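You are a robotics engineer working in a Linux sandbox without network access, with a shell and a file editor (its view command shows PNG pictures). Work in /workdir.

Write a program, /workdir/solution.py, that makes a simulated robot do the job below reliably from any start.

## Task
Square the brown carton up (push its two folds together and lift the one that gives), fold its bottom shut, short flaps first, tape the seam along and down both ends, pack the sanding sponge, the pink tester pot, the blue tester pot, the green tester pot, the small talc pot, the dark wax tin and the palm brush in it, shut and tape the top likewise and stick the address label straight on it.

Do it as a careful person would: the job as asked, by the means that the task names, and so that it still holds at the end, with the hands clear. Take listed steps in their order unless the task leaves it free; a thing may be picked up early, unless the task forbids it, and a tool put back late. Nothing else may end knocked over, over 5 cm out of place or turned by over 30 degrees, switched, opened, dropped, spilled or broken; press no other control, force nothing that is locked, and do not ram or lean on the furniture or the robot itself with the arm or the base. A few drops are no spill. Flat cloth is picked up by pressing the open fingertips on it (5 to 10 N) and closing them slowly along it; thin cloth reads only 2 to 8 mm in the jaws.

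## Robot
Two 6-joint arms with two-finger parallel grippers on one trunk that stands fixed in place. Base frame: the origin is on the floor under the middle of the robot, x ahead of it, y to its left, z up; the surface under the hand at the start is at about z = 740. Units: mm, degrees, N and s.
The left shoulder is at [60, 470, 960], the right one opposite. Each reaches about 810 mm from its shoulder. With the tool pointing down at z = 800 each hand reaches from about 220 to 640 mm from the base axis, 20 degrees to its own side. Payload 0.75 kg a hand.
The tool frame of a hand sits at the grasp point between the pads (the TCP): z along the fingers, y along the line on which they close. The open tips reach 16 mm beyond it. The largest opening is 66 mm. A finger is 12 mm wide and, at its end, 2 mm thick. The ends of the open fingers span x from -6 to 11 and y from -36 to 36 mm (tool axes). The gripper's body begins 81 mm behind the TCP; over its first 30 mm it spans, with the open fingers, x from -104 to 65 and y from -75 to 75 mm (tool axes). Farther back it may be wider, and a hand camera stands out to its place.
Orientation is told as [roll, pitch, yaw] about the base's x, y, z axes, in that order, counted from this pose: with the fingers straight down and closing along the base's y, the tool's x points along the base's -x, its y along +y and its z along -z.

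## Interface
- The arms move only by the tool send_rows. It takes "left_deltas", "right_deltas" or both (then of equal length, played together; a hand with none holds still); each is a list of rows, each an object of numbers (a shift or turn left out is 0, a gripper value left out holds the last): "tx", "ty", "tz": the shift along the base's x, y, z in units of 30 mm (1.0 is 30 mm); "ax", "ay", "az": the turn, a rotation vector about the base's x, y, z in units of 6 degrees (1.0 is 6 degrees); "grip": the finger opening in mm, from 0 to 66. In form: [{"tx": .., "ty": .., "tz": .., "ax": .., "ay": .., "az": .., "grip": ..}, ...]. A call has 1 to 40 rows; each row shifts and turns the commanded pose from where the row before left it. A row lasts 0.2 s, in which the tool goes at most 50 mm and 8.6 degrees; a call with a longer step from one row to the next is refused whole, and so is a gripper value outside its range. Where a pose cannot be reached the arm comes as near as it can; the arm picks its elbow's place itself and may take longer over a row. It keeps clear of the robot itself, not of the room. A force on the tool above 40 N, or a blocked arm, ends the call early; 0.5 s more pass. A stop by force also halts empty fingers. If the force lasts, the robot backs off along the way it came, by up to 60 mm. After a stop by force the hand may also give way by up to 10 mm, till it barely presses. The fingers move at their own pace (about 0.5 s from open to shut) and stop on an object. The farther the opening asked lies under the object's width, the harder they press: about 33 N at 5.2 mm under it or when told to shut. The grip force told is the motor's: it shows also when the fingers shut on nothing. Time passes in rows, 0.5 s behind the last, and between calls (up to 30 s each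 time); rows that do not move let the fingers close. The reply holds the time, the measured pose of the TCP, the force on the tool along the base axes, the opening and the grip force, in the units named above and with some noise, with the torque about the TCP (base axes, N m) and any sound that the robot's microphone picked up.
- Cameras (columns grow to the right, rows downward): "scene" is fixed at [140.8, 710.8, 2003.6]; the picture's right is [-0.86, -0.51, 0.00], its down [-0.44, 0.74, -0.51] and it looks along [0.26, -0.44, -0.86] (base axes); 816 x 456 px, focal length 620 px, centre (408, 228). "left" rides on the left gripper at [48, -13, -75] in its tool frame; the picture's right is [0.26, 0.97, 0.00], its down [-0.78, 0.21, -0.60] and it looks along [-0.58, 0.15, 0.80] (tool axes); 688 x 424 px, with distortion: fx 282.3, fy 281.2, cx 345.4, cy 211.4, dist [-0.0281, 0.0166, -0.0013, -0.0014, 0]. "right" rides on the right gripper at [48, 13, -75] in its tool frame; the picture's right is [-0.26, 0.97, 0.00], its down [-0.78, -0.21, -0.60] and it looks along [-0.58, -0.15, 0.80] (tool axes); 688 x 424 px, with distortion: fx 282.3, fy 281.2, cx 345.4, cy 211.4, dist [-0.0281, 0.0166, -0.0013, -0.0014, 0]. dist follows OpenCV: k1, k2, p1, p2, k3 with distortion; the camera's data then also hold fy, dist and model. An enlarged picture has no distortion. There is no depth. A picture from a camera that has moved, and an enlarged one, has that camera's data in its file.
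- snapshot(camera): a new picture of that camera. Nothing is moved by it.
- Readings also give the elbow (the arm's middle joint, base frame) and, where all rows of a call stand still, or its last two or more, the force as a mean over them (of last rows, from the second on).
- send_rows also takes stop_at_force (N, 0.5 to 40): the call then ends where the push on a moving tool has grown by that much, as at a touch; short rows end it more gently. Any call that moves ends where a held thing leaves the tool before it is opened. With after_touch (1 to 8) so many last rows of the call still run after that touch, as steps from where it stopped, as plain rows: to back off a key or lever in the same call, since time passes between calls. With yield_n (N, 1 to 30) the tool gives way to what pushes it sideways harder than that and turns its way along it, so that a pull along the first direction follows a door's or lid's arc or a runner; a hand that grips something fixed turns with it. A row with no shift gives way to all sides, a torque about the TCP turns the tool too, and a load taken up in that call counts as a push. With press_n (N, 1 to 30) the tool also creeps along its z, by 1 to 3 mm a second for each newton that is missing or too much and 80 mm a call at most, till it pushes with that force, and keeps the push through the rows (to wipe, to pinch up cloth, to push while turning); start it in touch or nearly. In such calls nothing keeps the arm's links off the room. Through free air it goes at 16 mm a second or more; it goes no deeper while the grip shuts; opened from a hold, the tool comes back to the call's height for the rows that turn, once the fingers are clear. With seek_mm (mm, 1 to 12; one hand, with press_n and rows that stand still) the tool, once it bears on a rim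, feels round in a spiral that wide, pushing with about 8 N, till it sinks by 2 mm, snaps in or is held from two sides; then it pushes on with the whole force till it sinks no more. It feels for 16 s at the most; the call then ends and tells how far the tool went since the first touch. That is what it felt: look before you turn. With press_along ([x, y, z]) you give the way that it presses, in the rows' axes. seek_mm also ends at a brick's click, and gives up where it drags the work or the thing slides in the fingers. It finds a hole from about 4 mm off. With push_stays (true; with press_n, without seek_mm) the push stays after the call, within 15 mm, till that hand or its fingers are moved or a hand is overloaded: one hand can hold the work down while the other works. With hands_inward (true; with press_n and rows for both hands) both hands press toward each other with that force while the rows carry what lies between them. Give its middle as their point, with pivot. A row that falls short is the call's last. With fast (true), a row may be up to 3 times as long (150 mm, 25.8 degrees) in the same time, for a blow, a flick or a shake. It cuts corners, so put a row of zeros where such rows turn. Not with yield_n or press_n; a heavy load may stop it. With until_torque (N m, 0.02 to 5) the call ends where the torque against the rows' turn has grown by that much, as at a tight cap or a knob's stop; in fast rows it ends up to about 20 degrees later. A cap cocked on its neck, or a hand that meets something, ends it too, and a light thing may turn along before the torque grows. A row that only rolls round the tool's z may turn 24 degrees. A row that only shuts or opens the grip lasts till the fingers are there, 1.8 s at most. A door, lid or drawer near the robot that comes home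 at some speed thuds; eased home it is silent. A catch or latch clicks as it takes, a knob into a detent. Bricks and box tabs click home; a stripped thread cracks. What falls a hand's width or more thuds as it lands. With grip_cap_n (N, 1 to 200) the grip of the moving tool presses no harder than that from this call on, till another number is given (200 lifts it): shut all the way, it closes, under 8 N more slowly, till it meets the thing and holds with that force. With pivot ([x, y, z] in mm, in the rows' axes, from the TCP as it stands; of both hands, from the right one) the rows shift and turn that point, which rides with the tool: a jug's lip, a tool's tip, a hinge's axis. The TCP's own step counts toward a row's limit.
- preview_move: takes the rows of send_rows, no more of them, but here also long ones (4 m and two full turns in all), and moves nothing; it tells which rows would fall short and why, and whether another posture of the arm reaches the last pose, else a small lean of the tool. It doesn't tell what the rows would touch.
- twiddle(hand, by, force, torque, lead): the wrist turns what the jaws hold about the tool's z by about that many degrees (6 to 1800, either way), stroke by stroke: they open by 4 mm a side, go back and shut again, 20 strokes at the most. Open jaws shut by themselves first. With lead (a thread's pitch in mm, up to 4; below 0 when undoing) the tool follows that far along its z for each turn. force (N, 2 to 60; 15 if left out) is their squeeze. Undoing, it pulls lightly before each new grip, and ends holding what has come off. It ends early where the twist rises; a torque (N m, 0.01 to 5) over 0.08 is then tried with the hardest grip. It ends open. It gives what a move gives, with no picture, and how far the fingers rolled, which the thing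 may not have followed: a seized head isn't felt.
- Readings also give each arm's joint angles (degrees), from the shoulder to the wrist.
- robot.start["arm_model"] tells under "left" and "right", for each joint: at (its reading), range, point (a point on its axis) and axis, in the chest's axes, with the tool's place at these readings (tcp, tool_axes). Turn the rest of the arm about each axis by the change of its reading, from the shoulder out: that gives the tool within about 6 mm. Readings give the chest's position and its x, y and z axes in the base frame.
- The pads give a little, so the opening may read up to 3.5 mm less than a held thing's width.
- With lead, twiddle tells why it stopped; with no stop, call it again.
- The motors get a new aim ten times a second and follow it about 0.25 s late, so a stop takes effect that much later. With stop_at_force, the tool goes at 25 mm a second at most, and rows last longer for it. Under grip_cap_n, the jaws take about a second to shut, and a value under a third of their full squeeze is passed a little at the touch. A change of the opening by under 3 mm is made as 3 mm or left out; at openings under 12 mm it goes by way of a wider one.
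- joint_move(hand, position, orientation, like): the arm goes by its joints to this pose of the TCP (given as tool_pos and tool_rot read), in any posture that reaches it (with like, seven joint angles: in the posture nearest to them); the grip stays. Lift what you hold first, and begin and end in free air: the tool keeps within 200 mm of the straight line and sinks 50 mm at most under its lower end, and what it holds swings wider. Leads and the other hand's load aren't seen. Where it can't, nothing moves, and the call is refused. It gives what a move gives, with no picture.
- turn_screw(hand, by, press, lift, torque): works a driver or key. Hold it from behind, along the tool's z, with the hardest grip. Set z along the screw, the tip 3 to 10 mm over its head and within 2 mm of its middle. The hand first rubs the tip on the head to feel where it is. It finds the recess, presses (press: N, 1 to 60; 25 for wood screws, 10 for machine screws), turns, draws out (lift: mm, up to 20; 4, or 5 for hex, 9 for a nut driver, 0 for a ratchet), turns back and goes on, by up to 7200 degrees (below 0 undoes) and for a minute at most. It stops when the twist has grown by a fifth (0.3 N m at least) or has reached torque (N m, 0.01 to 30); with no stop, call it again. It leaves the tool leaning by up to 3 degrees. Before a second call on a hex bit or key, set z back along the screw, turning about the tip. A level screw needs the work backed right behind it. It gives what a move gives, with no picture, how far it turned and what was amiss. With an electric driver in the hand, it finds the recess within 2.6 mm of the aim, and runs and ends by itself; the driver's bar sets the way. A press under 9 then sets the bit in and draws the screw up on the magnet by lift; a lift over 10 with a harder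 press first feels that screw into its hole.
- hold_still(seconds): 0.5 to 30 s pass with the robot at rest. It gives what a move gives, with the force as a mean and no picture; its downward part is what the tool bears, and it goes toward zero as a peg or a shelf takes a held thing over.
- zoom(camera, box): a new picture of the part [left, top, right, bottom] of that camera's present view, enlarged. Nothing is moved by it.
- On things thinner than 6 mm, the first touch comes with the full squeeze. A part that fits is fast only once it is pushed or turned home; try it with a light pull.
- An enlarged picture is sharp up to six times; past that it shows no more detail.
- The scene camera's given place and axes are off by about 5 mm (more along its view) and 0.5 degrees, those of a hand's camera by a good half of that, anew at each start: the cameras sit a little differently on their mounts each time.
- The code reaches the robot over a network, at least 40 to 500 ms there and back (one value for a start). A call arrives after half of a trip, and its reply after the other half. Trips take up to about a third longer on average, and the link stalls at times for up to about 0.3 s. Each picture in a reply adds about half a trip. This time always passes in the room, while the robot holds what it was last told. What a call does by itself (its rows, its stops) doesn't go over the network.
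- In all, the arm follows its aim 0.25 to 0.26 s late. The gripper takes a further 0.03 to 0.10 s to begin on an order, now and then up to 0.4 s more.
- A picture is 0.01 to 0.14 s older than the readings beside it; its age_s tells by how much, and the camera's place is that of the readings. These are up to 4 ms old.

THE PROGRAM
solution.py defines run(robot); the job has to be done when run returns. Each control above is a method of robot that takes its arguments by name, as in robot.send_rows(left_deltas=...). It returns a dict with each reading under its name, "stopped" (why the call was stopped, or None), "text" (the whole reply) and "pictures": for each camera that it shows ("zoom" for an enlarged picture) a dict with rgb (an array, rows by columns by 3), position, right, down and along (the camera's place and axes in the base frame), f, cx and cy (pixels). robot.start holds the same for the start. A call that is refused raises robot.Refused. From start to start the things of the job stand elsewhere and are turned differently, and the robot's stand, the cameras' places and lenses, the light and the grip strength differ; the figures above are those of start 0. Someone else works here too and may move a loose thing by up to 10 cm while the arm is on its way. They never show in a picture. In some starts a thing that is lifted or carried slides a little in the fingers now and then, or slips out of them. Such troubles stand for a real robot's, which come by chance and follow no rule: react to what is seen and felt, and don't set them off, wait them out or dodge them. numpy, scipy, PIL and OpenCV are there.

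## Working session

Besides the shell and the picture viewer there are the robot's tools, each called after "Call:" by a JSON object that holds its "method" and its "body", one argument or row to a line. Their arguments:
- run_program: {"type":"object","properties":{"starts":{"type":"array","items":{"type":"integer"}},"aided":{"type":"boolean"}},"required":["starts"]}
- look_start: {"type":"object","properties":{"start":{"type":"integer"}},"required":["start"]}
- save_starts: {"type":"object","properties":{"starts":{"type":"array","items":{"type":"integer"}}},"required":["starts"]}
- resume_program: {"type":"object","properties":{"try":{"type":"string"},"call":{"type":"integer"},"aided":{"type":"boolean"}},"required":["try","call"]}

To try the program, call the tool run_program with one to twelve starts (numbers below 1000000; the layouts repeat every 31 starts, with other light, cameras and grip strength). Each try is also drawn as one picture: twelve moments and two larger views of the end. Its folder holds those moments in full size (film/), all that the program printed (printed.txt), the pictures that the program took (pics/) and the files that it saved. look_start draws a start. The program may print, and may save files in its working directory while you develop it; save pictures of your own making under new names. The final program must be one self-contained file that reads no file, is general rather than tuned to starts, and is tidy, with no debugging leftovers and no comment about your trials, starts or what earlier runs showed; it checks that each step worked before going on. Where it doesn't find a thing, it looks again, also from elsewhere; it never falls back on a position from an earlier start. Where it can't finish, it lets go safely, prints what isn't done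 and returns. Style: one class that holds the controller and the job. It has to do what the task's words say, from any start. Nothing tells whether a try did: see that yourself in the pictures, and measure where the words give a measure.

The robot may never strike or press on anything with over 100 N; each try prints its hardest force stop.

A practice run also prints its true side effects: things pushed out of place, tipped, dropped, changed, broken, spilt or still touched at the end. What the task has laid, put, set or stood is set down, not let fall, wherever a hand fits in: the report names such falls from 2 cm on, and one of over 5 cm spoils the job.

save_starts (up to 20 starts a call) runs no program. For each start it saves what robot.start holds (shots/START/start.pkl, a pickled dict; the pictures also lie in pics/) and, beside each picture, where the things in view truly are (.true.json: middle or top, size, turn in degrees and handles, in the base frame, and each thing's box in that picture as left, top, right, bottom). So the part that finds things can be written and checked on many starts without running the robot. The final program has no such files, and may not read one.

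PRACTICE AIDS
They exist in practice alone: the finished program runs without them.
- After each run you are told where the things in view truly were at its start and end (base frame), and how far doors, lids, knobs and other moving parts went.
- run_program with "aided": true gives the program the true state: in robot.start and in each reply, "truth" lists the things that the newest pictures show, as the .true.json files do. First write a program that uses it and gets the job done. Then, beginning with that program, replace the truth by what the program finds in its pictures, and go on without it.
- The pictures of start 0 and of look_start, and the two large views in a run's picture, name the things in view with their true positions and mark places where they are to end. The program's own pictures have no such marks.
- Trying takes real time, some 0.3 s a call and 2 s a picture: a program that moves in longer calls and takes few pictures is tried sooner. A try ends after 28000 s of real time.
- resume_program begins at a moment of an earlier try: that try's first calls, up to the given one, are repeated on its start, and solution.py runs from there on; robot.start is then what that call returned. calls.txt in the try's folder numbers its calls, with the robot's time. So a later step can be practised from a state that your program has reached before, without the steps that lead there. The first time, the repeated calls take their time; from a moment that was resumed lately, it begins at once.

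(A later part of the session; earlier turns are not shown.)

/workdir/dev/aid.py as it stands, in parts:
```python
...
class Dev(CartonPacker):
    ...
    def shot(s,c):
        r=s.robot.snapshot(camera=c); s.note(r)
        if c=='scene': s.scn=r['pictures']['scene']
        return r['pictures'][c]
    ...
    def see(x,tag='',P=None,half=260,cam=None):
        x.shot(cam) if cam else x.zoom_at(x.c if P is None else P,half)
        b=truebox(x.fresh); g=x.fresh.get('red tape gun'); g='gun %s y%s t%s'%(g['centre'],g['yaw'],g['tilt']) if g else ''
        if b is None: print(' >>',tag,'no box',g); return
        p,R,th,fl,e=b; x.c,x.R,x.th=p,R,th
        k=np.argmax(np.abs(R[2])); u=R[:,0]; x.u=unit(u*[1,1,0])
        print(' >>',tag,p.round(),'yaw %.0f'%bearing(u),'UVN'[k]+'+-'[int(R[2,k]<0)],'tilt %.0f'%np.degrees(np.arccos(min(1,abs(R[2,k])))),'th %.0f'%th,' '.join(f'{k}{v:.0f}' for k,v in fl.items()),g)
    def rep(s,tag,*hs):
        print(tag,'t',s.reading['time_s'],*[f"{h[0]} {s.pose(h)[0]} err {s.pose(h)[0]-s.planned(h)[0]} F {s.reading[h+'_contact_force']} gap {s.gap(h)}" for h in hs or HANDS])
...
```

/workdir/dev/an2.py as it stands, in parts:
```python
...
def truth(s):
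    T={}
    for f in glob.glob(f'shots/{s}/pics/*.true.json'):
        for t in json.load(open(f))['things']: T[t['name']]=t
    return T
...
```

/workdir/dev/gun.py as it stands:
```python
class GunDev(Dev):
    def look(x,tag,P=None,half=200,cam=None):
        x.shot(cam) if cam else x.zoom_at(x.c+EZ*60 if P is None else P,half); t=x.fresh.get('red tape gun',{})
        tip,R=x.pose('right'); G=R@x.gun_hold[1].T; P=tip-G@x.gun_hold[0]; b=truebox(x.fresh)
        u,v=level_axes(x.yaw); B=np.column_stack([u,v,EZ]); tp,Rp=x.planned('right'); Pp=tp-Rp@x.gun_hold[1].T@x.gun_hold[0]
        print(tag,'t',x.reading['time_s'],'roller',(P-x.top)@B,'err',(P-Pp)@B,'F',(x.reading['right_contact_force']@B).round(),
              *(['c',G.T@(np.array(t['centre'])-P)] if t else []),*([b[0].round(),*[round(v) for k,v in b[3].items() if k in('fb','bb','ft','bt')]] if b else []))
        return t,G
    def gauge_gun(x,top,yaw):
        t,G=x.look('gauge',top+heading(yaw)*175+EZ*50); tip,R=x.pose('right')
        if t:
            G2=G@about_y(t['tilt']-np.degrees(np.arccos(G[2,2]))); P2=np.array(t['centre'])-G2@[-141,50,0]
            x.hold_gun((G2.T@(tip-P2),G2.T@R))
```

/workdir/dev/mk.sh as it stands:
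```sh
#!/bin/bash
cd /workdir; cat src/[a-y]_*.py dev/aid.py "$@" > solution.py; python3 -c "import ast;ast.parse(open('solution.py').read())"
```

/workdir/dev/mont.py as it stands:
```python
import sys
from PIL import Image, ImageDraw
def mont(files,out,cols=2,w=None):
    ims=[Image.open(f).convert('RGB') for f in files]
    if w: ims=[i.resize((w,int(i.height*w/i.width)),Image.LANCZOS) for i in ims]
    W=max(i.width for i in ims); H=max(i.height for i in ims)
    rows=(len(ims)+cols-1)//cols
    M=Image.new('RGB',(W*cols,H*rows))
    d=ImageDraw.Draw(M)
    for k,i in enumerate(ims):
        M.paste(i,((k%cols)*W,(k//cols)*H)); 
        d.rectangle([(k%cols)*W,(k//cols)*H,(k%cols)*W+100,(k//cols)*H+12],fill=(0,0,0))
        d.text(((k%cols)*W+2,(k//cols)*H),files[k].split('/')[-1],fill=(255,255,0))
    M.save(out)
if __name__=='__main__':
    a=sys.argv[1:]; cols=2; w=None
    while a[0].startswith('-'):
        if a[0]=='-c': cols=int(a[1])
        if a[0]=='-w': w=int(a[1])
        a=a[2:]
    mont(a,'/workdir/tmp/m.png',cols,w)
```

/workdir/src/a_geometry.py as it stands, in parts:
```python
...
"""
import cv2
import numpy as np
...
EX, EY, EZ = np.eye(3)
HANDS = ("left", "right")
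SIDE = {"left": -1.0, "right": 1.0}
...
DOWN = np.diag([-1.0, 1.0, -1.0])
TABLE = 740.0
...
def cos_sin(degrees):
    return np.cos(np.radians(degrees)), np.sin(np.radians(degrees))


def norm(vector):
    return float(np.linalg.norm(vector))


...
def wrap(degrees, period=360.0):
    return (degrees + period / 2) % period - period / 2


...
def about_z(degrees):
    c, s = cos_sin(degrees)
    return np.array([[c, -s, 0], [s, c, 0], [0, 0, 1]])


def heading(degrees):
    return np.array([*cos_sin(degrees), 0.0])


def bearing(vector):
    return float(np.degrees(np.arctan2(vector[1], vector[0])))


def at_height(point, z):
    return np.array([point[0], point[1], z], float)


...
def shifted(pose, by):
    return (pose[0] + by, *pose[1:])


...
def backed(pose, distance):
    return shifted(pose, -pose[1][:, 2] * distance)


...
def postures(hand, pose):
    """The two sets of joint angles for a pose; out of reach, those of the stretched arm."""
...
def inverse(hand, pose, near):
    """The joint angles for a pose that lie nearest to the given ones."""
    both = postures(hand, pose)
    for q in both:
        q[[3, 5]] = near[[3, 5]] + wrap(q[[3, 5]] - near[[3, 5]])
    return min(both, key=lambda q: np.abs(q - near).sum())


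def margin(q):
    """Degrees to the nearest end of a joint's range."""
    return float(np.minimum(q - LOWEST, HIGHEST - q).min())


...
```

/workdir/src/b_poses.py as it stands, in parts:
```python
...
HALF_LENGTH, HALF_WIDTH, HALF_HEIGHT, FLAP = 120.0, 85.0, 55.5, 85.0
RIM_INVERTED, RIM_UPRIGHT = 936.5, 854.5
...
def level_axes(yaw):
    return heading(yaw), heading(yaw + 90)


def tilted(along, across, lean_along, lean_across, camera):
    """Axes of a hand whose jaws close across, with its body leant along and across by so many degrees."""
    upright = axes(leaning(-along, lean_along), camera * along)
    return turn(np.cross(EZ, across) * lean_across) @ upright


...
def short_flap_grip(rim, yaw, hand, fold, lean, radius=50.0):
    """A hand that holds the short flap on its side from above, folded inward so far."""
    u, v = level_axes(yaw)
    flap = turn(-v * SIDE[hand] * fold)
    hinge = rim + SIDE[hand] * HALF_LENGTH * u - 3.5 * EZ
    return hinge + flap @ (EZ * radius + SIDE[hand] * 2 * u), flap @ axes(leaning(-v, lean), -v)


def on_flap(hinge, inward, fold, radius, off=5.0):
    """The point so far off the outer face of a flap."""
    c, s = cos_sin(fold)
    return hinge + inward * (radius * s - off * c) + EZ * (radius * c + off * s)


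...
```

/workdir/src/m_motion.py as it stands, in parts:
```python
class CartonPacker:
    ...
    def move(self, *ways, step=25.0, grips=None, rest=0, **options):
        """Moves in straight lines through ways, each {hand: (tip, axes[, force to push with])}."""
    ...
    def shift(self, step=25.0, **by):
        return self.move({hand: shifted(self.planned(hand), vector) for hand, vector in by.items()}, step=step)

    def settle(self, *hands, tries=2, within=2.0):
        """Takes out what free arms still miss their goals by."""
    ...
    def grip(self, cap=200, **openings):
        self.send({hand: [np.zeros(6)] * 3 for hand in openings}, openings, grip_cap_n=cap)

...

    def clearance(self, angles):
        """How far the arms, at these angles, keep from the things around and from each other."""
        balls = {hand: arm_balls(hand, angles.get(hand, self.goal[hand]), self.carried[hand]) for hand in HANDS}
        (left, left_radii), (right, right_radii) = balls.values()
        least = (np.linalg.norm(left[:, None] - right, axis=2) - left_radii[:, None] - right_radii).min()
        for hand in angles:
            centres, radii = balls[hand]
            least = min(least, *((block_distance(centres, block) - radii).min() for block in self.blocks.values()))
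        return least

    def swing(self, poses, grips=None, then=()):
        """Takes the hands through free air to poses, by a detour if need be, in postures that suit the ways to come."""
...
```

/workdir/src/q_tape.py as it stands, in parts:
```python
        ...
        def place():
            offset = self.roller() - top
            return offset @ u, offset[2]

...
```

View /workdir/tmp/m.png

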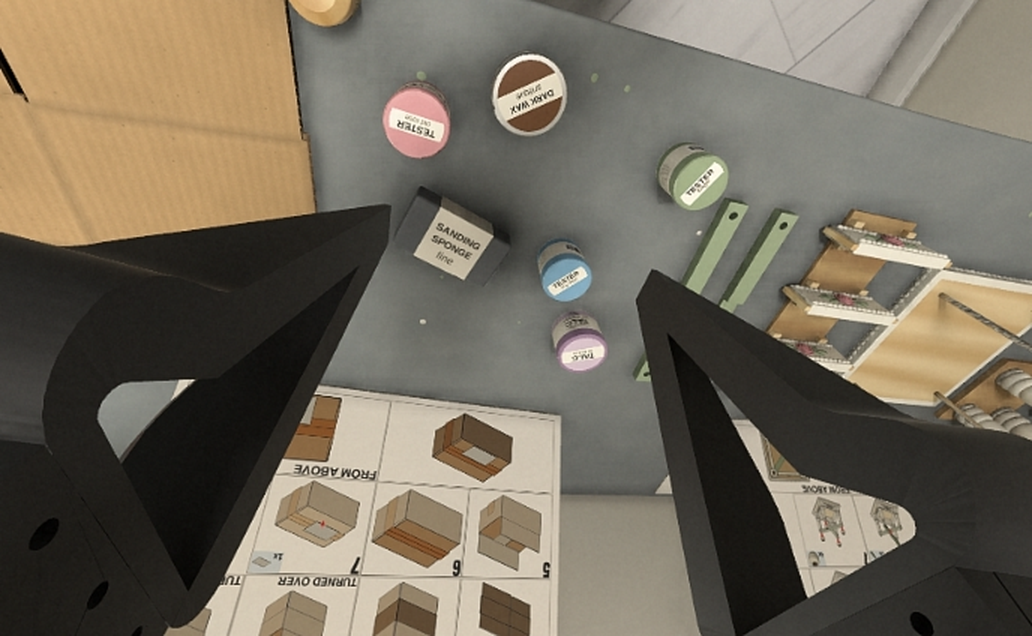

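```bash
cd /workdir && cat >> src/b_poses.py <<'E'


# The goods: width and height, and how each goes in. The tall ones stay in the middle, clear of the short flaps' arcs.
# place and entry are (u, v); camera is the hand camera's bearing from u; the hand leans toward it and tilts toward the middle.
Good = namedtuple("Good", "width height place entry camera lean tilt")
GOODS = {"sanding sponge": Good(50.0, 25.0, (-87, -8), (-66, -8), 90, 12, 22),
         "pink tester pot": Good(44.0, 44.0, (20, -55), (20, -38), 180, 15, 20),
         "blue tester pot": Good(44.0, 44.0, (20, 55), (20, 38), 180, 15, 20),
         "green tester pot": Good(44.0, 44.0, (20, 0), (-26, 0), 180, 15, 0),
         "small talc pot": Good(52.0, 44.0, (-24, -32), (-32, -32), 180, 0, 12),
         "dark wax tin": Good(54.0, 26.0, (85, 0), (81, 0), 0, -25, 0),
         "palm brush": Good(38.0, 43.0, (-20, 32), (-36, 32), 180, 0, 12)}
FLOOR, BITE = 748.0, 19.0
E
sed -i 's/^import cv2$/from collections import namedtuple\n\nimport cv2/' src/a_geometry.py
cat > src/s_pack.py <<'E'

    # ---- Packing ----

    def spread_flaps(self, rim, yaw, spot):
        """Takes the upright carton by its short flaps to a spot and bends all four flaps outward to a funnel."""
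        def both(fold, at=spot, turned=-90.0, radius=50.0):
            return {hand: short_flap_grip(at, turned, hand, fold, -20, radius) for hand in HANDS}

        self.swing(both(-10, rim, yaw, 115), dict.fromkeys(HANDS, 56))
        self.move(both(-3, rim, yaw), step=12)
        self.settle(*HANDS, tries=1)
        self.grip(left=0, right=0); self.see('held')
        self.move(*(both(-3, rim + (spot - rim) * share + 5 * EZ, yaw + (-90 - yaw) * share) for share in (0, 0.5, 1)), both(-3), step=15)
        self.move(both(-25), both(-50), step=10, rest=15); self.see('bent')
        self.move(both(-24), step=10)
        self.grip(left=30, right=30)
        self.move(both(-24, radius=120), step=20); self.see('short')
        u, v = level_axes(-90.0)

        def push(fold, off=4.0, lift=0.0):
            return {hand: (on_flap(spot - SIDE[hand] * HALF_WIDTH * v + lift * EZ, -SIDE[hand] * v, fold, 62, off),
                           tilted(SIDE[hand] * u, v, 35, 0, -1)) for hand in HANDS}

        self.swing(push(0, 12, 70), dict.fromkeys(HANDS, 0))
        self.move(push(0, 12), step=15)
        self.settle(*HANDS); self.see('in')
        self.move(push(15), push(35), push(55), step=8, rest=15); self.see('bent')
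        self.move(push(35), push(15), push(10, 4, 90), step=15); self.see('long')

    def ease(self, hand, poses):
        """How well an arm takes these poses: the least of its joints' margins and its clearance."""
        q = postures(hand, poses[0])[0]
        least = np.inf
        for pose in poses:
            q = inverse(hand, pose, q)
            least = min(least, margin(q), 1.5 * (q[2] - 34), self.clearance({hand: q}) + 8)
        return least

    def grasp_for(self, name, foot, yaw, others):
        """The left hand's best pose on one of the goods, given the middles and radii of those around."""
        good = GOODS[name]
        tip = foot + (good.height - BITE) * EZ

        def worth(turned, lean):
            frame = tilted(heading(turned), heading(turned + 90), lean, 0, 1)
            fingers = [foot + side * 36 * frame[:, 1] for side in (-1, 1)]
            room = min((norm((finger - middle)[:2]) - radius for finger in fingers for middle, radius in others), default=50)
            ease = self.ease("left", [backed((tip + 40 * EZ, frame), 60), (tip, frame)])
            return min(ease, 20) + min(room, 25) - 0.5 * abs(lean - good.lean) + min(ease - 8, 0) * 5, frame

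        turns = np.arange(0, 360, 15) if yaw is None else (yaw, yaw + 180)
        return tip, max((worth(turned, good.lean + more) for turned in turns for more in (0, -12, 12, -24, 24)), key=lambda pair: pair[0])[1]

    def pick(self, name):
        """Lifts one of the goods with the left hand; gives its foot as seen from the fingertips."""
        foot, yaw, others = self.find_good(name)
        grasp = self.grasp_for(name, foot, yaw, others)
        self.swing({"left": backed(shifted(grasp, 40 * EZ), 60)}, {"left": 66})
        self.move({"left": shifted(grasp, 32 * EZ)})
        self.settle("left")
        self.move({"left": grasp}, step=10)
        self.settle("left", tries=1)
        self.grip(18, left=0)
        tip, tool = self.pose("left")
        self.shift(left=110 * EZ); self.rep(name, 'left')
        return tool.T @ (foot - tip) * [1, 0, 1]

    def put_in(self, name, hold, rim, yaw):
        good = GOODS[name]
        u, v = level_axes(yaw)
        camera, across = level_axes(yaw + good.camera)
        inward = across * (-1 if (good.place[0] * u + good.place[1] * v) @ across > 0 else 1)
        frame = tilted(camera, inward, good.lean, good.tilt, 1)

        def at(place, height):
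            foot = at_height(rim + place[0] * u + place[1] * v, FLOOR + good.width / 2 * cos_sin(good.tilt)[1] + height)
            return {"left": (foot - frame @ hold, frame)}

        self.swing(at(good.entry, 215))
        self.move(at(good.entry, 70), step=18)
        self.settle("left", tries=1)
        self.move(at(good.entry, 7), step=10); self.see('entry')
        self.move(at(good.place, 6), at(good.place, 1), step=6); self.rep('', 'left')
        self.grip(left=good.width + 8)
        self.move({"left": backed(at(good.place, 4)["left"], 30)}, step=8)
        self.move(at(good.entry, 90), at(good.entry, 200), step=18)
E
cat >> dev/aid.py <<'E'
def find_good(x,name):
    T=x.truth; t=T[name]; foot=at_height(t['centre'],TABLE)
    return foot,(t['yaw'] if 'sponge' in name else None),[(np.array(T[k]['centre']),45 if 'sponge' in k else GOODS[k].width/2) for k in GOODS if k!=name and k in T]
Dev.find_good=find_good
def contents(x):
    u,v=level_axes(wrap(bearing(x.u)+90,180)-90)
    print('   ',*[f"{k.split()[0]}({(t['centre']-x.c)@u:.0f},{(t['centre']-x.c)@v:.0f},{t['centre'][2]:.0f} t{t['tilt']}"+(f" y{t['yaw']}" if 'sponge' in k else '')+')' for k,t in x.truth.items() if k in GOODS and norm(t['centre']-x.c)<170])
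E
cat > dev/e.py <<'E'
def run(robot):
    x=GunDev(robot,900); x.shot('scene'); x.see('start')
    x.truth.update({k:dict(centre=np.array(c),yaw=y,tilt=0) for k,c,y in (('sanding sponge',[429,385,752],67),('pink tester pot',[332,340,762],0),('blue tester pot',[435,478,762],0),('green tester pot',[331,558,762],0),('small talc pot',[517,519,762],0),('dark wax tin',[302,414,753],0),('palm brush',[270,278,761],0))})
    def box():
        rim=at_height(x.c,RIM_UPRIGHT); yaw=wrap(bearing(x.u)+90,180)-90
        x.blocks['carton']=(at_height(rim,840),about_z(yaw),np.array([160,125,100.])); return rim,yaw
    x.spread_flaps(*box(),np.array([370,40,RIM_UPRIGHT]))
    x.swing({'right':(np.array([330,-250,1000.]),DOWN)})
E
dev/mk.sh dev/gun.py dev/e.py
```

```text
(no output)
```

Call:
{"method": "resume_program", "body": {
  "try": "066_start9",
  "call": 199,
  "aided": true
}}

```text
start 9: the program ran to its end; ended at 413 s after 28 calls; force stops 0; side effects: none; picture: runs/068_start9/film.png
truly, at the start (base frame, mm): brown carton middle [427.0, 141.0, 742.0], turned -87.0 degrees; sanding sponge middle [427.0, 377.0, 752.0], turned 69.0 degrees; brown carton inside top [377.0, 139.0, 828.0], turned -87.0 degrees; pink tester pot middle [332.0, 340.0, 762.0], turned -96.0 degrees; blue tester pot middle [435.0, 478.0, 762.0], turned 137.0 degrees; green tester pot middle [331.0, 558.0, 762.0], turned 155.0 degrees; small talc pot middle [517.0, 519.0, 762.0], turned -69.0 degrees; dark wax tin middle [302.0, 414.0, 753.0], turned -56.0 degrees; palm brush middle [270.0, 278.0, 761.0], turned 70.0 degrees; address label middle [518.0, -369.0, 815.0], turned -87.0 degrees; brown carton back bottom flap middle [337.0, -34.0, 752.0], turned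 to 0.0 degrees (shut 90.0, open 0.0); brown carton front bottom flap middle [328.0, 136.0, 742.0], turned to 0.0 degrees (shut 90.0, open 0.0); brown carton left bottom flap middle [330.0, 171.0, 749.0], turned to 0.0 degrees (shut 90.0, open 0.0); brown carton back wall middle [436.0, -28.0, 752.0], turned to 178.0 degrees (shut 90.0, open 0.0); brown carton left wall middle [425.0, 176.0, 749.0], turned to 2.0 degrees (shut 90.0, open 0.0); brown carton back top flap middle [534.0, -23.0, 752.0], turned to 0.0 degrees (shut 90.0, open 0.0)
truly, at the end (base frame, mm): brown carton middle [459.0, 35.0, 797.0], turned -94.0 degrees; sanding sponge middle [429.0, 385.0, 752.0], turned 67.0 degrees; brown carton inside top [373.0, 40.0, 748.0], turned -94.0 degrees; pink tester pot middle [332.0, 340.0, 762.0], turned -96.0 degrees; blue tester pot middle [435.0, 478.0, 762.0], turned 137.0 degrees; green tester pot middle [331.0, 558.0, 762.0], turned 155.0 degrees; small talc pot middle [517.0, 519.0, 762.0], turned -69.0 degrees; dark wax tin middle [302.0, 414.0, 753.0], turned -56.0 degrees; palm brush middle [270.0, 278.0, 761.0], turned 70.0 degrees; address label middle [518.0, -369.0, 815.0], turned -87.0 degrees; brown carton front top flap middle [475.0, 34.0, 893.0], turned to -21.2 degrees (shut 90.0, open 0.0); brown carton left top flap middle [381.0, 175.0, 889.0], turned to -21.7 degrees (shut 90.0, open 0.0); brown carton right top flap middle [364.0, -102.0, 889.0], turned to -23.7 degrees (shut 90.0, open 0.0); brown carton back top flap middle [274.0, 40.0, 895.0], turned to -16.0 degrees (shut 90.0, open 0.0); brown carton left wall middle [380.0, 159.0, 797.0], turned to 87.8 degrees (shut 90.0, open 0.0); brown carton right wall middle [364.0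, -84.0, 797.0], turned to 87.8 degrees (shut 90.0, open 0.0)
truly, parts that move: brown carton back bottom flap turns from 90 (shut) to 0 (open) degrees: 0 at the start, 0 to 90.3 on the way, 90 at the end; brown carton front bottom flap turns from 90 (shut) to 0 (open) degrees: 0 at the start, 0 to 90.2 on the way, 90.1 at the end; brown carton left bottom flap turns from 90 (shut) to 0 (open) degrees: 0 at the start, 0 to 92.5 on the way, 89.9 at the end; brown carton back wall turns from 90 (shut) to 0 (open) degrees: 178 at the start, 90.7 to 178 on the way, 92.2 at the end; brown carton left wall turns from 90 (shut) to 0 (open) degrees: 2 at the start, 2 to 89.3 on the way, 87.8 at the end; brown carton back top flap turns from 90 (shut) to 0 (open) degrees: 0 at the start, -33.7 to 0 on the way, -16 at the end; brown carton front top flap turns from 90 (shut) to 0 (open) degrees: 2.1 at the start, -42.1 to 2.1 on the way, -21.2 at the end; brown carton right bottom flap turns from 90 (shut) to 0 (open) degrees: 91.2 at the start, 89.8 to 91.2 on the way, 89.8 at the end
 >> start [378.  23. 797.] yaw -107 V+ tilt 0 th 88 ft1 bt-0 lt-0 rt1 gun [478.0, -234.0, 769.0] y-1.0 t0
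 >> held [374.  24. 798.] yaw -109 V+ tilt 0 th 88 ft1 bt-0 lt0 rb90 rt-3 
 >> bent [371.  39. 798.] yaw -91 V+ tilt 0 th 88 ft1 bt-0 lt-45 rb90 rt-46 
 >> short [368.  39. 798.] yaw -91 V+ tilt 0 th 88 ft1 bt-0 lt-22 rb90 rt-24 
 >> in [369.  39. 798.] yaw -91 V+ tilt 0 th 88 fb90 ft-5 bt-1 lt-22 rt-24 
 >> bent [375.  34. 798.] yaw -94 V+ tilt 0 th 88 fb90 ft-42 bb90 bt-34 lt-22 rt-24 
 >> long [372.  37. 798.] yaw -94 V+ tilt 0 th 88 ft-21 bt-16 lt-22 rt-24
```

```bash
cd /workdir && tail -1 runs/068_start9/calls.txt; python3 - <<'E'
s=open('dev/e.py').read()
s=s[:s.index("    x.spread_flaps")]+"""    for n in GOODS:
        h=x.pick(n); x.see(n[:5]); x.put_in(n,h,*box()); x.shot('left'); x.see('  in'); contents(x)
"""
open('dev/e.py','w').write(s)
E
dev/mk.sh dev/gun.py dev/e.py
```

```text
227 412.8 s send_rows
```

Call:
{"method": "resume_program", "body": {
  "try": "068_start9",
  "call": 227,
  "aided": true
}}

```text
start 9: the program ran to its end; ended at 679 s after 153 calls; force stops 5, the hardest at 55 N; side effects: none; picture: runs/069_start9/film.png
truly, at the start (base frame, mm): brown carton middle [427.0, 141.0, 742.0], turned -87.0 degrees; sanding sponge middle [427.0, 377.0, 752.0], turned 69.0 degrees; brown carton inside top [377.0, 139.0, 828.0], turned -87.0 degrees; pink tester pot middle [332.0, 340.0, 762.0], turned -96.0 degrees; blue tester pot middle [435.0, 478.0, 762.0], turned 137.0 degrees; green tester pot middle [331.0, 558.0, 762.0], turned 155.0 degrees; small talc pot middle [517.0, 519.0, 762.0], turned -69.0 degrees; dark wax tin middle [302.0, 414.0, 753.0], turned -56.0 degrees; palm brush middle [270.0, 278.0, 761.0], turned 70.0 degrees; address label middle [518.0, -369.0, 815.0], turned -87.0 degrees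; brown carton back bottom flap middle [337.0, -34.0, 752.0], turned to 0.0 degrees (shut 90.0, open 0.0); brown carton front bottom flap middle [328.0, 136.0, 742.0], turned to 0.0 degrees (shut 90.0, open 0.0); brown carton left bottom flap middle [330.0, 171.0, 749.0], turned to 0.0 degrees (shut 90.0, open 0.0); brown carton back wall middle [436.0, -28.0, 752.0], turned to 178.0 degrees (shut 90.0, open 0.0); brown carton left wall middle [425.0, 176.0, 749.0], turned to 2.0 degrees (shut 90.0, open 0.0); brown carton back top flap middle [534.0, -23.0, 752.0], turned to 0.0 degrees (shut 90.0, open 0.0)
truly, at the end (base frame, mm): brown carton middle [547.0, 212.0, 797.0], turned -54.0 degrees; sanding sponge middle [429.0, 385.0, 752.0], turned 67.0 degrees; brown carton inside top [477.0, 161.0, 748.0], turned -54.0 degrees; pink tester pot middle [332.0, 340.0, 762.0], turned -96.0 degrees; blue tester pot middle [537.0, 186.0, 765.0], turned -133.0 degrees; green tester pot middle [491.0, 151.0, 765.0], turned 178.0 degrees; small talc pot middle [442.0, 166.0, 768.0], turned 59.0 degrees; dark wax tin middle [302.0, 414.0, 753.0], turned -56.0 degrees; palm brush middle [500.0, 199.0, 765.0], turned -167.0 degrees; address label middle [518.0, -369.0, 815.0], turned -87.0 degrees; brown carton front top flap middle [563.0, 224.0, 891.0], turned to -27.4 degrees (shut 90.0, open 0.0); brown carton back top flap middle [402.0, 99.0, 895.0], turned to -14.1 degrees (shut 90.0, open 0.0); brown carton left top flap middle [387.0, 283.0, 877.0], turned to -49.1 degrees (shut 90.0, open 0.0); brown carton right top flap middle [561.0, 47.0, 889.0], turned to -23.2 degrees (shut 90.0, open 0.0); brown carton left wall middle [407.0, 257.0, 797.0], turned to 87.7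 degrees (shut 90.0, open 0.0); brown carton back wall middle [411.0, 105.0, 797.0], turned to 92.3 degrees (shut 90.0, open 0.0)
truly, parts that move: brown carton back bottom flap turns from 90 (shut) to 0 (open) degrees: 0 at the start, 0 to 90 on the way, 90 at the end; brown carton front bottom flap turns from 90 (shut) to 0 (open) degrees: 0 at the start, 0 to 90.1 on the way, 90 at the end; brown carton left bottom flap turns from 90 (shut) to 0 (open) degrees: 0 at the start, 0 to 89.9 on the way, 89.7 at the end; brown carton back wall turns from 90 (shut) to 0 (open) degrees: 178 at the start, 92.2 to 178 on the way, 92.3 at the end; brown carton left wall turns from 90 (shut) to 0 (open) degrees: 2 at the start, 2 to 87.8 on the way, 87.7 at the end; brown carton back top flap turns from 90 (shut) to 0 (open) degrees: 0 at the start, -33.7 to 0 on the way, -14.1 at the end; brown carton right top flap turns from 90 (shut) to 0 (open) degrees: 1.4 at the start, -46.4 to 1.4 on the way, -23.2 at the end; brown carton left top flap turns from 90 (shut) to 0 (open) degrees: -0 at the start, -89.8 to -0 on the way, -49.1 at the end
 0.0
 >>   in [440. 166. 798.] yaw -57 V+ tilt 0 th 88 ft-28 bt-16 lt-16 rt-23 
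   
blue tester pot t 496.8 l [436.4 477.9 872.8] err [ 1.4 -0.1 -2.2] F [0.3, 0.5, -5.4] gap 42.4
 >> blue  [440. 166. 798.] yaw -57 V+ tilt 0 th 88 ft-28 lb90 lt-16 
 >> entry [440. 166. 798.] yaw -57 V+ tilt 0 th 88 fb90 bb90 lb90 rb90 
 t 511.2 l [493.6 173.4 781.8] err [ 3.  -0.2  3.2] F [-3.0, 1.5, 2.3] gap 42.1
 >>   in [440. 166. 798.] yaw -57 V+ tilt 0 th 88 ft-28 bt-16 lt-16 rt-23 
    blue(10,62,766 t0)
green tester pot t 530.0 l [330.4 556.5 876.6] err [-0.6 -1.5  1.6] F [1.1, 0.3, -7.2] gap 41.2
 >> green [440. 166. 798.] yaw -57 V+ tilt 0 th 88 lt-16 gun [478.0, -234.0, 769.0] y-1.0 t0
 >> entry [440. 166. 798.] yaw -57 V+ tilt 0 th 88 fb90 bb90 lb90 rb90 
 t 544.7 l [455.3 149.2 773.9] err [3.7 1.4 0.3] F [0.6, -0.8, 1.7] gap 41.2
 >>   in [440. 166. 798.] yaw -57 V+ tilt 0 th 88 ft-28 bt-16 lt-16 rt-23 
    blue(10,62,766 t0) green(9,7,766 t0)
small talc pot t 568.0 l [516.1 518.4 873.4] err [-0.9 -0.6 -1.6] F [2.4, -0.1, -5.6] gap 50.3
 >> small [440. 166. 798.] yaw -57 V+ tilt 0 th 88 ft-28 lt-16 
 >> entry [440. 166. 798.] yaw -57 V+ tilt 0 th 88 fb90 bb90 lb90 rb90 
 t 584.0 l [406.3 172.  779.2] err [ 1.3  0.3 -0.1] F [-4.2, 3.8, 1.8] gap 50.3
 >>   in [440. 166. 798.] yaw -57 V+ tilt 0 th 88 ft-28 bt-16 lt-16 rt-23 
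    blue(10,62,766 t0) green(10,8,766 t0) small(-29,-22,768 t8)
dark wax tin t 607.6 l [276.4 420.7 965.7] err [-25.6   6.7 108.7] F [2.1, 0.4, -4.6] gap 0.6
 >> dark  [439. 166. 798.] yaw -57 V+ tilt 0 th 88 ft-28 bt-16 lb90 lt-16 gun [478.0, -234.0, 769.0] y-1.0 t0
 >> entry [440. 165. 798.] yaw -57 V+ tilt 0 th 88 ft-28 bt-16 rb90 rt-23 
 t 628.5 l [476.6 112.3 865. ] err [ 2.6 -0.3  0.4] F [-1.1, 1.4, 2.0] gap 0.6
 >>   in [440. 166. 798.] yaw -57 V+ tilt 0 th 88 ft-28 bt-16 lt-16 rt-23 
    blue(10,62,766 t0) green(11,8,766 t0) small(-29,-22,768 t8)
  !! stopped 649.8 stopped in row 3 (left hand): the force on the tool passed its limit at 55 N (the readings are from after the 
palm brush t 657.0 l [272.4 279.7 874.1] err [2.4 1.7 0.1] F [0.7, -1.5, -6.2] gap 36.0
 >> palm  [477. 160. 798.] yaw -54 V+ tilt 0 th 88 bb90 bt-14 lb90 lt-49 
 >> entry [478. 160. 798.] yaw -54 V+ tilt 0 th 88 fb90 ft-27 bb90 lb90 
 t 672.3 l [488.8 192.9 776.8] err [1.6 0.5 1. ] F [-7.6, 6.3, 4.7] gap 36.0
 >>   in [479. 159. 798.] yaw -54 V+ tilt 0 th 88 ft-27 bt-14 lt-49 rt-23 
    blue(12,63,765 t0) green(13,5,765 t0) small(-28,-26,768 t7) palm(-20,41,765 t0)
```

```bash
cd /workdir && head -24 runs/069_start9/printed.txt | cut -c1-170; python3 dev/mont.py -c 4 -w 450 runs/069_start9/pics/*zoom.png
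```

```text
 >> start [373.  37. 798.] yaw -94 V+ tilt 0 th 88 fb90 ft-21 bt-16 lt-22 rt-24 
  !! stopped 419.1 stopped in row 3 (left hand): the force on the tool passed its limit at 43 N (the readings are from after the 
  !! stopped 420.7 stopped in row 5 (left hand): the force on the tool passed its limit at 40 N (the readings are from after the 
sanding sponge t 426.0 l [459.2 398.2 911. ] err [-1.  -4.6 -2.2] F [2.5, -0.7, -5.6] gap 0.0
 >> sandi [430. 166. 798.] yaw -53 V+ tilt 0 th 88 fb90 ft-28 lb90 lt-23 
 >> entry [428. 165. 798.] yaw -53 V+ tilt 0 th 88 bb90 bt-17 lb90 lt-23 
 t 443.1 l [360.5 188.2 823.7] err [-0.5 -6.1  9.1] F [1.2, -2.8, 11.2] gap 0.0
 >>   in [421. 181. 798.] yaw -54 V+ tilt 0 th 88 ft-28 bt-16 lt-23 rt-23 
   
  !! stopped 456.2 stopped in row 3 (left hand): the force on the tool passed its limit at 50 N (the readings are from after the 
  !! stopped 457.8 stopped in row 5 (left hand): the force on the tool passed its limit at 40 N (the readings are from after the 
pink tester pot t 463.3 l [369.3 345.1 955. ] err [-0.3  0.8  5.2] F [0.9, -0.5, -5.5] gap 0.0
 >> pink  [440. 166. 798.] yaw -57 V+ tilt 0 th 88 ft-28 bt-16 lb90 lt-16 
 >> entry [440. 166. 798.] yaw -57 V+ tilt 0 th 88 fb90 ft-28 bb90 bt-16 
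 t 474.7 l [424.1 149.5 843.9] err [ 0.5  1.4 -0. ] F [1.6, -2.1, 1.9] gap 0.0
 >>   in [440. 166. 798.] yaw -57 V+ tilt 0 th 88 ft-28 bt-16 lt-16 rt-23 
   
blue tester pot t 496.8 l [436.4 477.9 872.8] err [ 1.4 -0.1 -2.2] F [0.3, 0.5, -5.4] gap 42.4
 >> blue  [440. 166. 798.] yaw -57 V+ tilt 0 th 88 ft-28 lb90 lt-16 
 >> entry [440. 166. 798.] yaw -57 V+ tilt 0 th 88 fb90 bb90 lb90 rb90 
 t 511.2 l [493.6 173.4 781.8] err [ 3.  -0.2  3.2] F [-3.0, 1.5, 2.3] gap 42.1
 >>   in [440. 166. 798.] yaw -57 V+ tilt 0 th 88 ft-28 bt-16 lt-16 rt-23 
    blue(10,62,766 t0)
green tester pot t 530.0 l [330.4 556.5 876.6] err [-0.6 -1.5  1.6] F [1.1, 0.3, -7.2] gap 41.2
```

View /workdir/tmp/m.png

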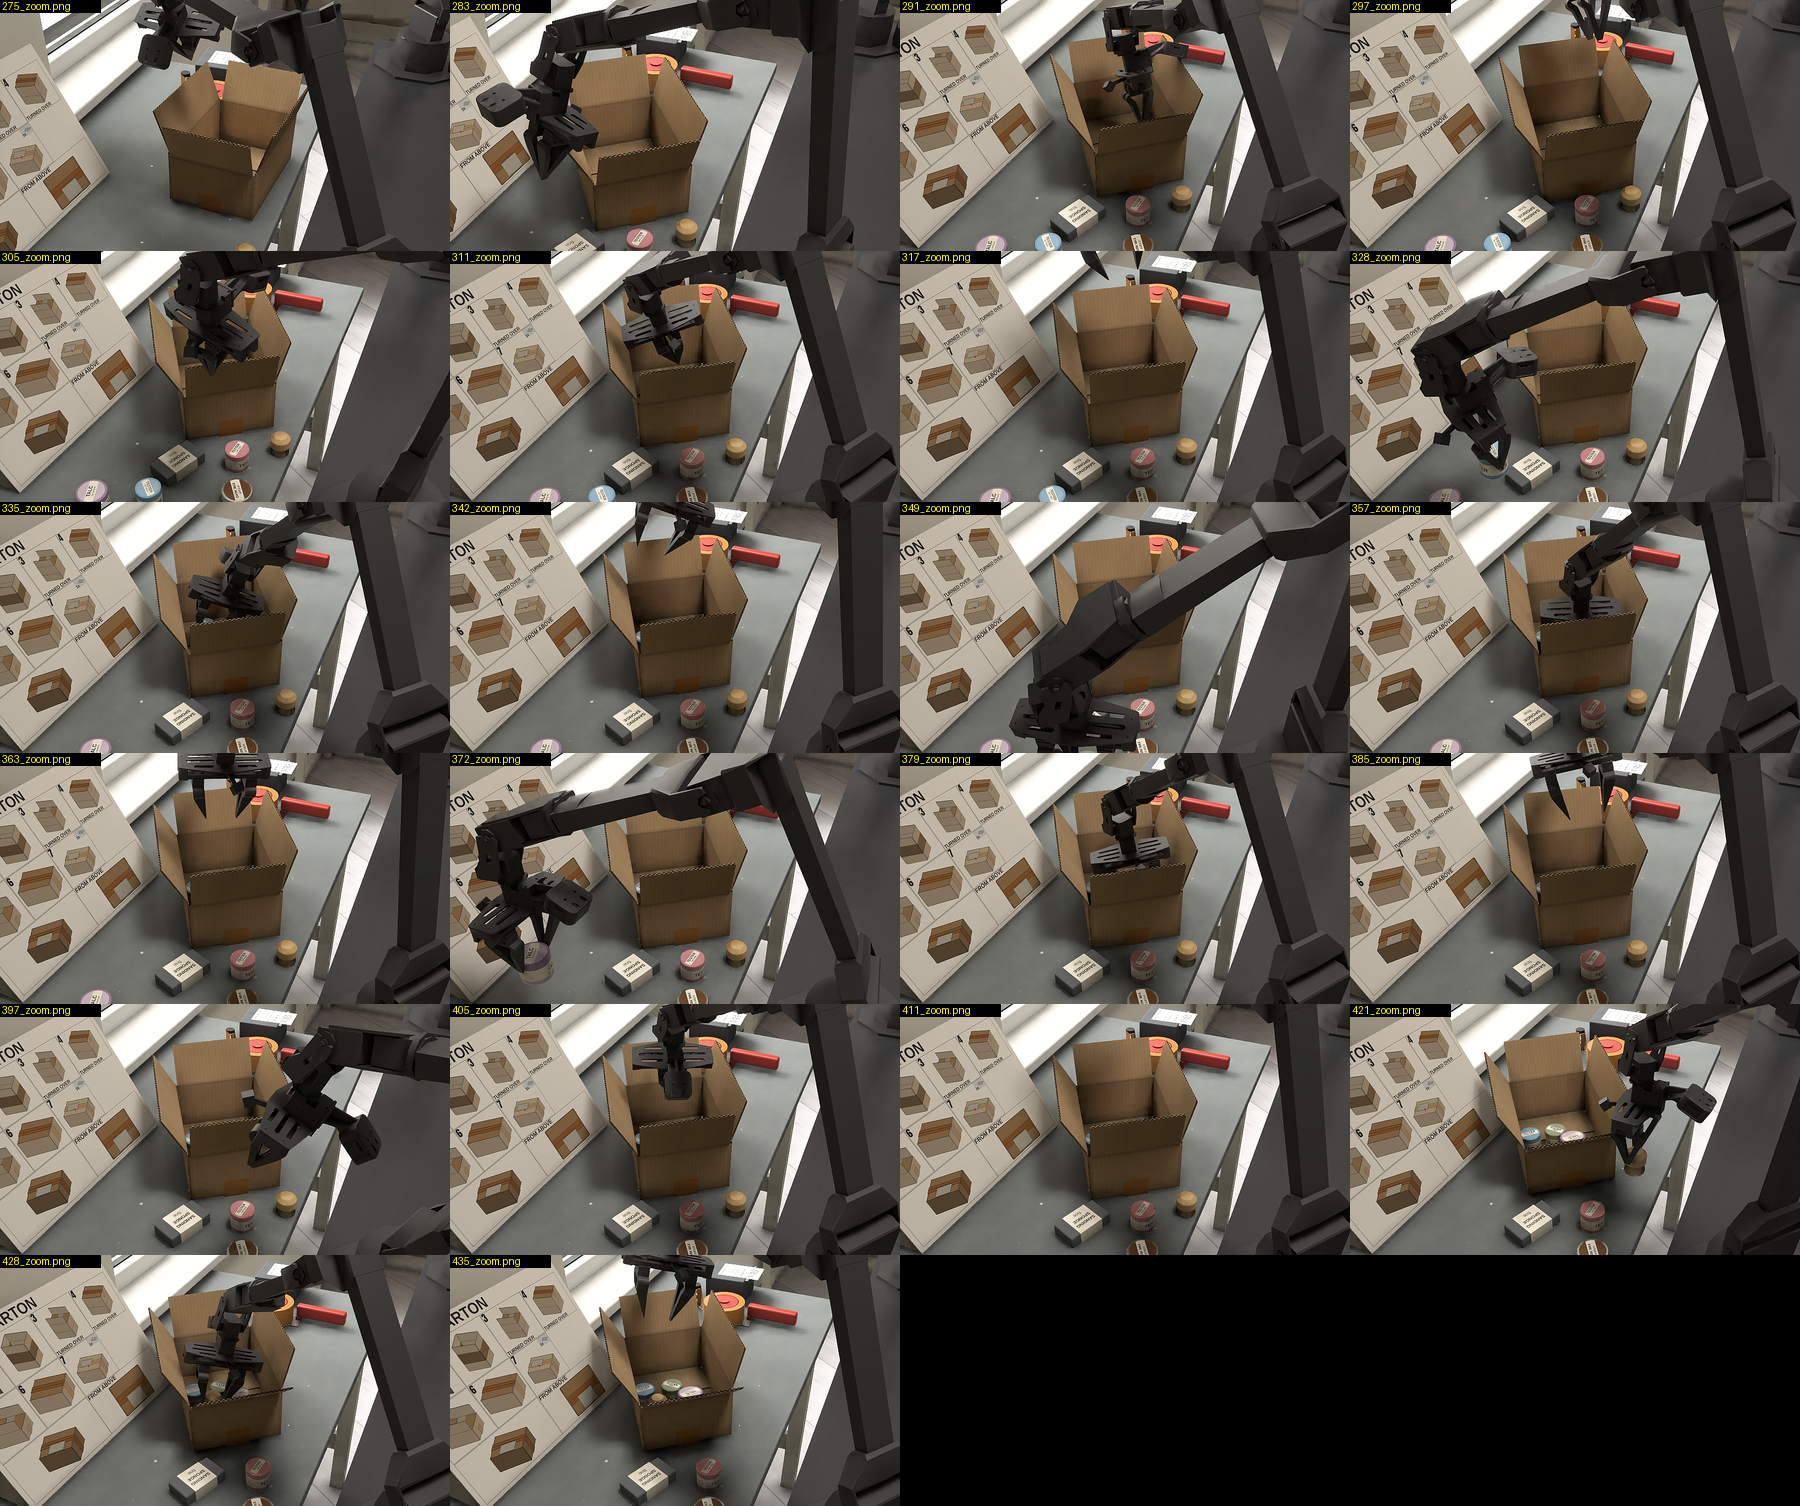

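```bash
cd /workdir && python3 - <<'E'
s=open('src/s_pack.py').read()
s=s.replace("""            least = min(least, margin(q), 1.5 * (q[2] - 34), self.clearance({hand: q}) + 8)""","""            least = min(least, margin(q) + 10, 1.5 * (q[2] - 32), self.clearance({hand: q}, "table"))""")
s=s.replace("return min(ease, 20) + min(room, 25) - 0.5 * abs(lean - good.lean) + min(ease - 8, 0) * 5, frame","return 0.5 * min(ease, 50) + min(room, 25) - 0.5 * abs(lean - good.lean) + 3 * min(ease - 20, 0), frame")
open('src/s_pack.py','w').write(s)
s=open('src/m_motion.py').read()
s=s.replace("def clearance(self, angles):","def clearance(self, angles, *unheeded):")
s=s.replace("for block in self.blocks.values()))","for name, block in self.blocks.items()\n                                 if name not in unheeded))")
open('src/m_motion.py','w').write(s)
s=open('dev/e.py').read()
s=s.replace("    for n in GOODS:","    box()\n    for n in GOODS:")
open('dev/e.py','w').write(s)
E
dev/mk.sh dev/gun.py dev/e.py
```

```text
(no output)
```

Call:
{"method": "resume_program", "body": {
  "try": "068_start9",
  "call": 227,
  "aided": true
}}

```text
start 9: the program ran to its end; ended at 658 s after 147 calls; force stops 2, the hardest at 42 N; side effects: none; picture: runs/070_start9/film.png
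truly, at the start (base frame, mm): brown carton middle [427.0, 141.0, 742.0], turned -87.0 degrees; sanding sponge middle [427.0, 377.0, 752.0], turned 69.0 degrees; brown carton inside top [377.0, 139.0, 828.0], turned -87.0 degrees; pink tester pot middle [332.0, 340.0, 762.0], turned -96.0 degrees; blue tester pot middle [435.0, 478.0, 762.0], turned 137.0 degrees; green tester pot middle [331.0, 558.0, 762.0], turned 155.0 degrees; small talc pot middle [517.0, 519.0, 762.0], turned -69.0 degrees; dark wax tin middle [302.0, 414.0, 753.0], turned -56.0 degrees; palm brush middle [270.0, 278.0, 761.0], turned 70.0 degrees; address label middle [518.0, -369.0, 815.0], turned -87.0 degrees; brown carton back bottom flap middle [337.0, -34.0, 752.0], turned to 0.0 degrees (shut 90.0, open 0.0); brown carton front bottom flap middle [328.0, 136.0, 742.0], turned to 0.0 degrees (shut 90.0, open 0.0); brown carton left bottom flap middle [330.0, 171.0, 749.0], turned to 0.0 degrees (shut 90.0, open 0.0); brown carton back wall middle [436.0, -28.0, 752.0], turned to 178.0 degrees (shut 90.0, open 0.0); brown carton left wall middle [425.0, 176.0, 749.0], turned to 2.0 degrees (shut 90.0, open 0.0); brown carton back top flap middle [534.0, -23.0, 752.0], turned to 0.0 degrees (shut 90.0, open 0.0)
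truly, at the end (base frame, mm): brown carton middle [461.0, 36.0, 797.0], turned -94.0 degrees; sanding sponge middle [382.0, 131.0, 760.0], turned -5.0 degrees; brown carton inside top [374.0, 42.0, 748.0], turned -94.0 degrees; pink tester pot middle [315.0, 35.0, 765.0], turned -67.0 degrees; blue tester pot middle [435.0, 22.0, 765.0], turned 152.0 degrees; green tester pot middle [379.0, 27.0, 766.0], turned 158.0 degrees; small talc pot middle [349.0, 71.0, 769.0], turned -40.0 degrees; dark wax tin middle [307.0, 416.0, 753.0], turned -54.0 degrees; palm brush middle [415.0, 57.0, 767.0], turned -68.0 degrees; address label middle [518.0, -369.0, 815.0], turned -87.0 degrees; brown carton front top flap middle [477.0, 35.0, 893.0], turned to -21.1 degrees (shut 90.0, open 0.0); brown carton left top flap middle [383.0, 176.0, 889.0], turned to -21.7 degrees (shut 90.0, open 0.0); brown carton back top flap middle [275.0, 42.0, 895.0], turned to -16.0 degrees (shut 90.0, open 0.0); brown carton left wall middle [382.0, 160.0, 797.0], turned to 87.8 degrees (shut 90.0, open 0.0); brown carton right top flap middle [366.0, -100.0, 889.0], turned to -23.5 degrees (shut 90.0, open 0.0); brown carton back wall middle [287.0, 41.0, 797.0], turned to 92.2 degrees (shut 90.0, open 0.0)
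truly, parts that move: brown carton back bottom flap turns from 90 (shut) to 0 (open) degrees: 0 at the start, 0 to 90 on the way, 90 at the end; brown carton front bottom flap turns from 90 (shut) to 0 (open) degrees: 0 at the start, 0 to 90.1 on the way, 90 at the end; brown carton left bottom flap turns from 90 (shut) to 0 (open) degrees: 0 at the start, 0 to 89.8 on the way, 89.7 at the end; brown carton back wall turns from 90 (shut) to 0 (open) degrees: 178 at the start, 92.2 to 178 on the way, 92.2 at the end; brown carton left wall turns from 90 (shut) to 0 (open) degrees: 2 at the start, 2 to 87.8 on the way, 87.8 at the end; brown carton back top flap turns from 90 (shut) to 0 (open) degrees: 0 at the start, -16 to 0 on the way, -16 at the end; brown carton front top flap turns from 90 (shut) to 0 (open) degrees: -21.2 at the start, -21.2 to -21.1 on the way, -21.1 at the end; brown carton left top flap turns from 90 (shut) to 0 (open) degrees: -21.7 at the start, -21.7 to -21.7 on the way, -21.7 at the end
n [478.0, -234.0, 769.0] y-1.0 t0
 >> entry [373.  41. 798.] yaw -94 V+ tilt 0 th 88 fb90 bb90 lb90 rb90 
 t 510.9 l [419.   13.2 781.1] err [ 1.7 -2.2  1.4] F [-1.4, 4.1, 3.4] gap 42.5
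 >>   in [373.  41. 798.] yaw -94 V+ tilt 0 th 88 ft-21 bt-16 lt-22 rt-24 
    sanding(-93,1,760 t0 y-5.0) pink(7,-47,765 t0) blue(10,50,766 t0)
green tester pot t 533.1 l [331.5 558.7 876.3] err [0.5 0.7 1.3] F [1.0, 0.0, -6.8] gap 41.8
 >> green [372.  40. 798.] yaw -94 V+ tilt 0 th 88 bt-16 rt-24 gun [478.0, -234.0, 769.0] y-1.0 t0
 >> entry [372.  41. 798.] yaw -94 V+ tilt 0 th 88 fb90 bb90 lb90 rb90 
 t 545.0 l [374.3  17.  777.7] err [ 3.8 -1.1  4.6] F [-7.0, 9.1, 8.5] gap 41.7
 >>   in [374.  38. 798.] yaw -94 V+ tilt 0 th 88 ft-21 bt-16 lt-22 rt-24 
    sanding(-93,2,760 t0 y-5.0) pink(7,-58,765 t0) blue(12,62,766 t0) green(2,3,766 t0)
small talc pot t 563.4 l [516.5 519.5 873.9] err [-0.5  0.5 -1.1] F [1.5, 0.8, -6.3] gap 50.4
 >> small [374.  38. 797.] yaw -94 V+ tilt 0 th 88 rt-24 
 >> entry [374.  39. 798.] yaw -94 V+ tilt 0 th 88 fb90 bb90 lb90 rb90 
 t 576.2 l [349.4  62.7 775.8] err [ 0.9 -1.2 -2. ] F [-5.4, 9.1, 2.5] gap 50.4
 >>   in [374.  38. 798.] yaw -94 V+ tilt 0 th 88 ft-21 bt-16 lt-22 rt-24 
    sanding(-93,2,760 t0 y-5.0) pink(7,-58,765 t0) blue(12,62,766 t0) green(8,6,766 t0) small(-32,-21,769 t5)
  !! stopped 592.8 stopped in row 4 (left hand): the force on the tool passed its limit at 42 N (the readings are from after the 
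dark wax tin t 598.2 l [304.3 412.5 874.9] err [ 2.5 -1.9  5. ] F [0.4, 0.0, -5.5] gap 0.0
 >> dark  [374.  39. 797.] yaw -94 V+ tilt 0 th 88 lt-22 rt-24 gun [478.0, -234.0, 769.0] y-1.0 t0
 >> entry [374.  38. 798.] yaw -94 V+ tilt 0 th 88 fb90 bb90 rb90 rt-24 
 t 614.5 l [371.4 -46.6 770.9] err [3.1 0.8 1. ] F [-6.0, 8.6, 2.5] gap 0.0
 >>   in [374.  39. 798.] yaw -94 V+ tilt 0 th 88 ft-21 bt-16 lt-22 rt-24 
    sanding(-93,2,760 t0 y-5.0) pink(7,-58,765 t0) blue(12,62,766 t0) green(8,6,766 t0) small(-32,-21,769 t5)
palm brush t 637.0 l [273.4 278.9 876.3] err [3.4 0.9 2.3] F [1.6, -0.7, -6.7] gap 36.5
 >> palm  [374.  39. 798.] yaw -94 V+ tilt 0 th 88 bt-16 lb90 lt-22 rt-24 
 >> entry [374.  39. 798.] yaw -94 V+ tilt 0 th 88 fb90 ft-21 bb90 lb90 
 t 651.4 l [406.2  65.9 778.5] err [3.  0.4 4.8] F [-4.3, 6.1, 6.3] gap 36.4
 >>   in [374.  38. 798.] yaw -94 V+ tilt 0 th 88 ft-21 bt-16 lt-22 rt-24 
    sanding(-93,2,760 t0 y-5.0) pink(7,-59,765 t0) blue(12,62,765 t0) green(11,6,766 t0) small(-31,-27,769 t8) palm(-21,40,767 t7)
```

```bash
cd /workdir && head -16 runs/070_start9/printed.txt | cut -c1-170; python3 dev/mont.py -c 4 -w 450 runs/070_start9/pics/*left.png
```

```text
 >> start [372.  37. 798.] yaw -94 V+ tilt 0 th 88 ft-21 bt-16 lt-22 rt-24 
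sanding sponge t 432.9 l [430.  385.1 855.2] err [ 1.   0.1 -0.8] F [1.4, -0.3, -5.5] gap 37.0
 >> sandi [372.  37. 797.] yaw -94 V+ tilt 0 th 88 lt-22 rt-24 gun [478.0, -234.0, 769.0] y-1.0 t0
  !! limit left [  52.4   55.4   17.    -6.6  131.9 -132.4]
 >> entry [372.  38. 798.] yaw -94 V+ tilt 0 th 88 fb90 bb90 lb90 lt-22 
 t 446.5 l [366.9 126.9 758.5] err [-1.7  3.8 -4. ] F [3.6, -3.6, -0.7] gap 37.0
  !! limit left [  52.4   52.6   25.3   -6.1  126.4 -131.6]
  !! stopped 452.9 stopped in row 11 (left hand): the force on the tool passed its limit at 40 N (the readings are from after the
 >>   in [372.  41. 798.] yaw -94 V+ tilt 0 th 88 ft-21 bt-16 lt-22 rt-24 
    sanding(-93,2,760 t0 y-5.0)
pink tester pot t 465.6 l [333.3 339.5 875.1] err [ 1.3 -0.5  0.1] F [0.9, -0.9, -6.0] gap 42.1
 >> pink  [372.  41. 798.] yaw -94 V+ tilt 0 th 88 lb90 lt-22 rt-24 gun [478.0, -234.0, 769.0] y-1.0 t0
 >> entry [373.  41. 798.] yaw -94 V+ tilt 0 th 88 fb90 bb90 lb90 rb90 
 t 478.8 l [324.7  26.3 776.5] err [ 0.7  2.2 -1.5] F [1.1, 0.6, 2.2] gap 42.1
 >>   in [373.  41. 798.] yaw -94 V+ tilt 0 th 88 ft-21 bt-16 lt-22 rt-24 
    sanding(-93,1,760 t0 y-5.0) pink(7,-47,765 t0)
```

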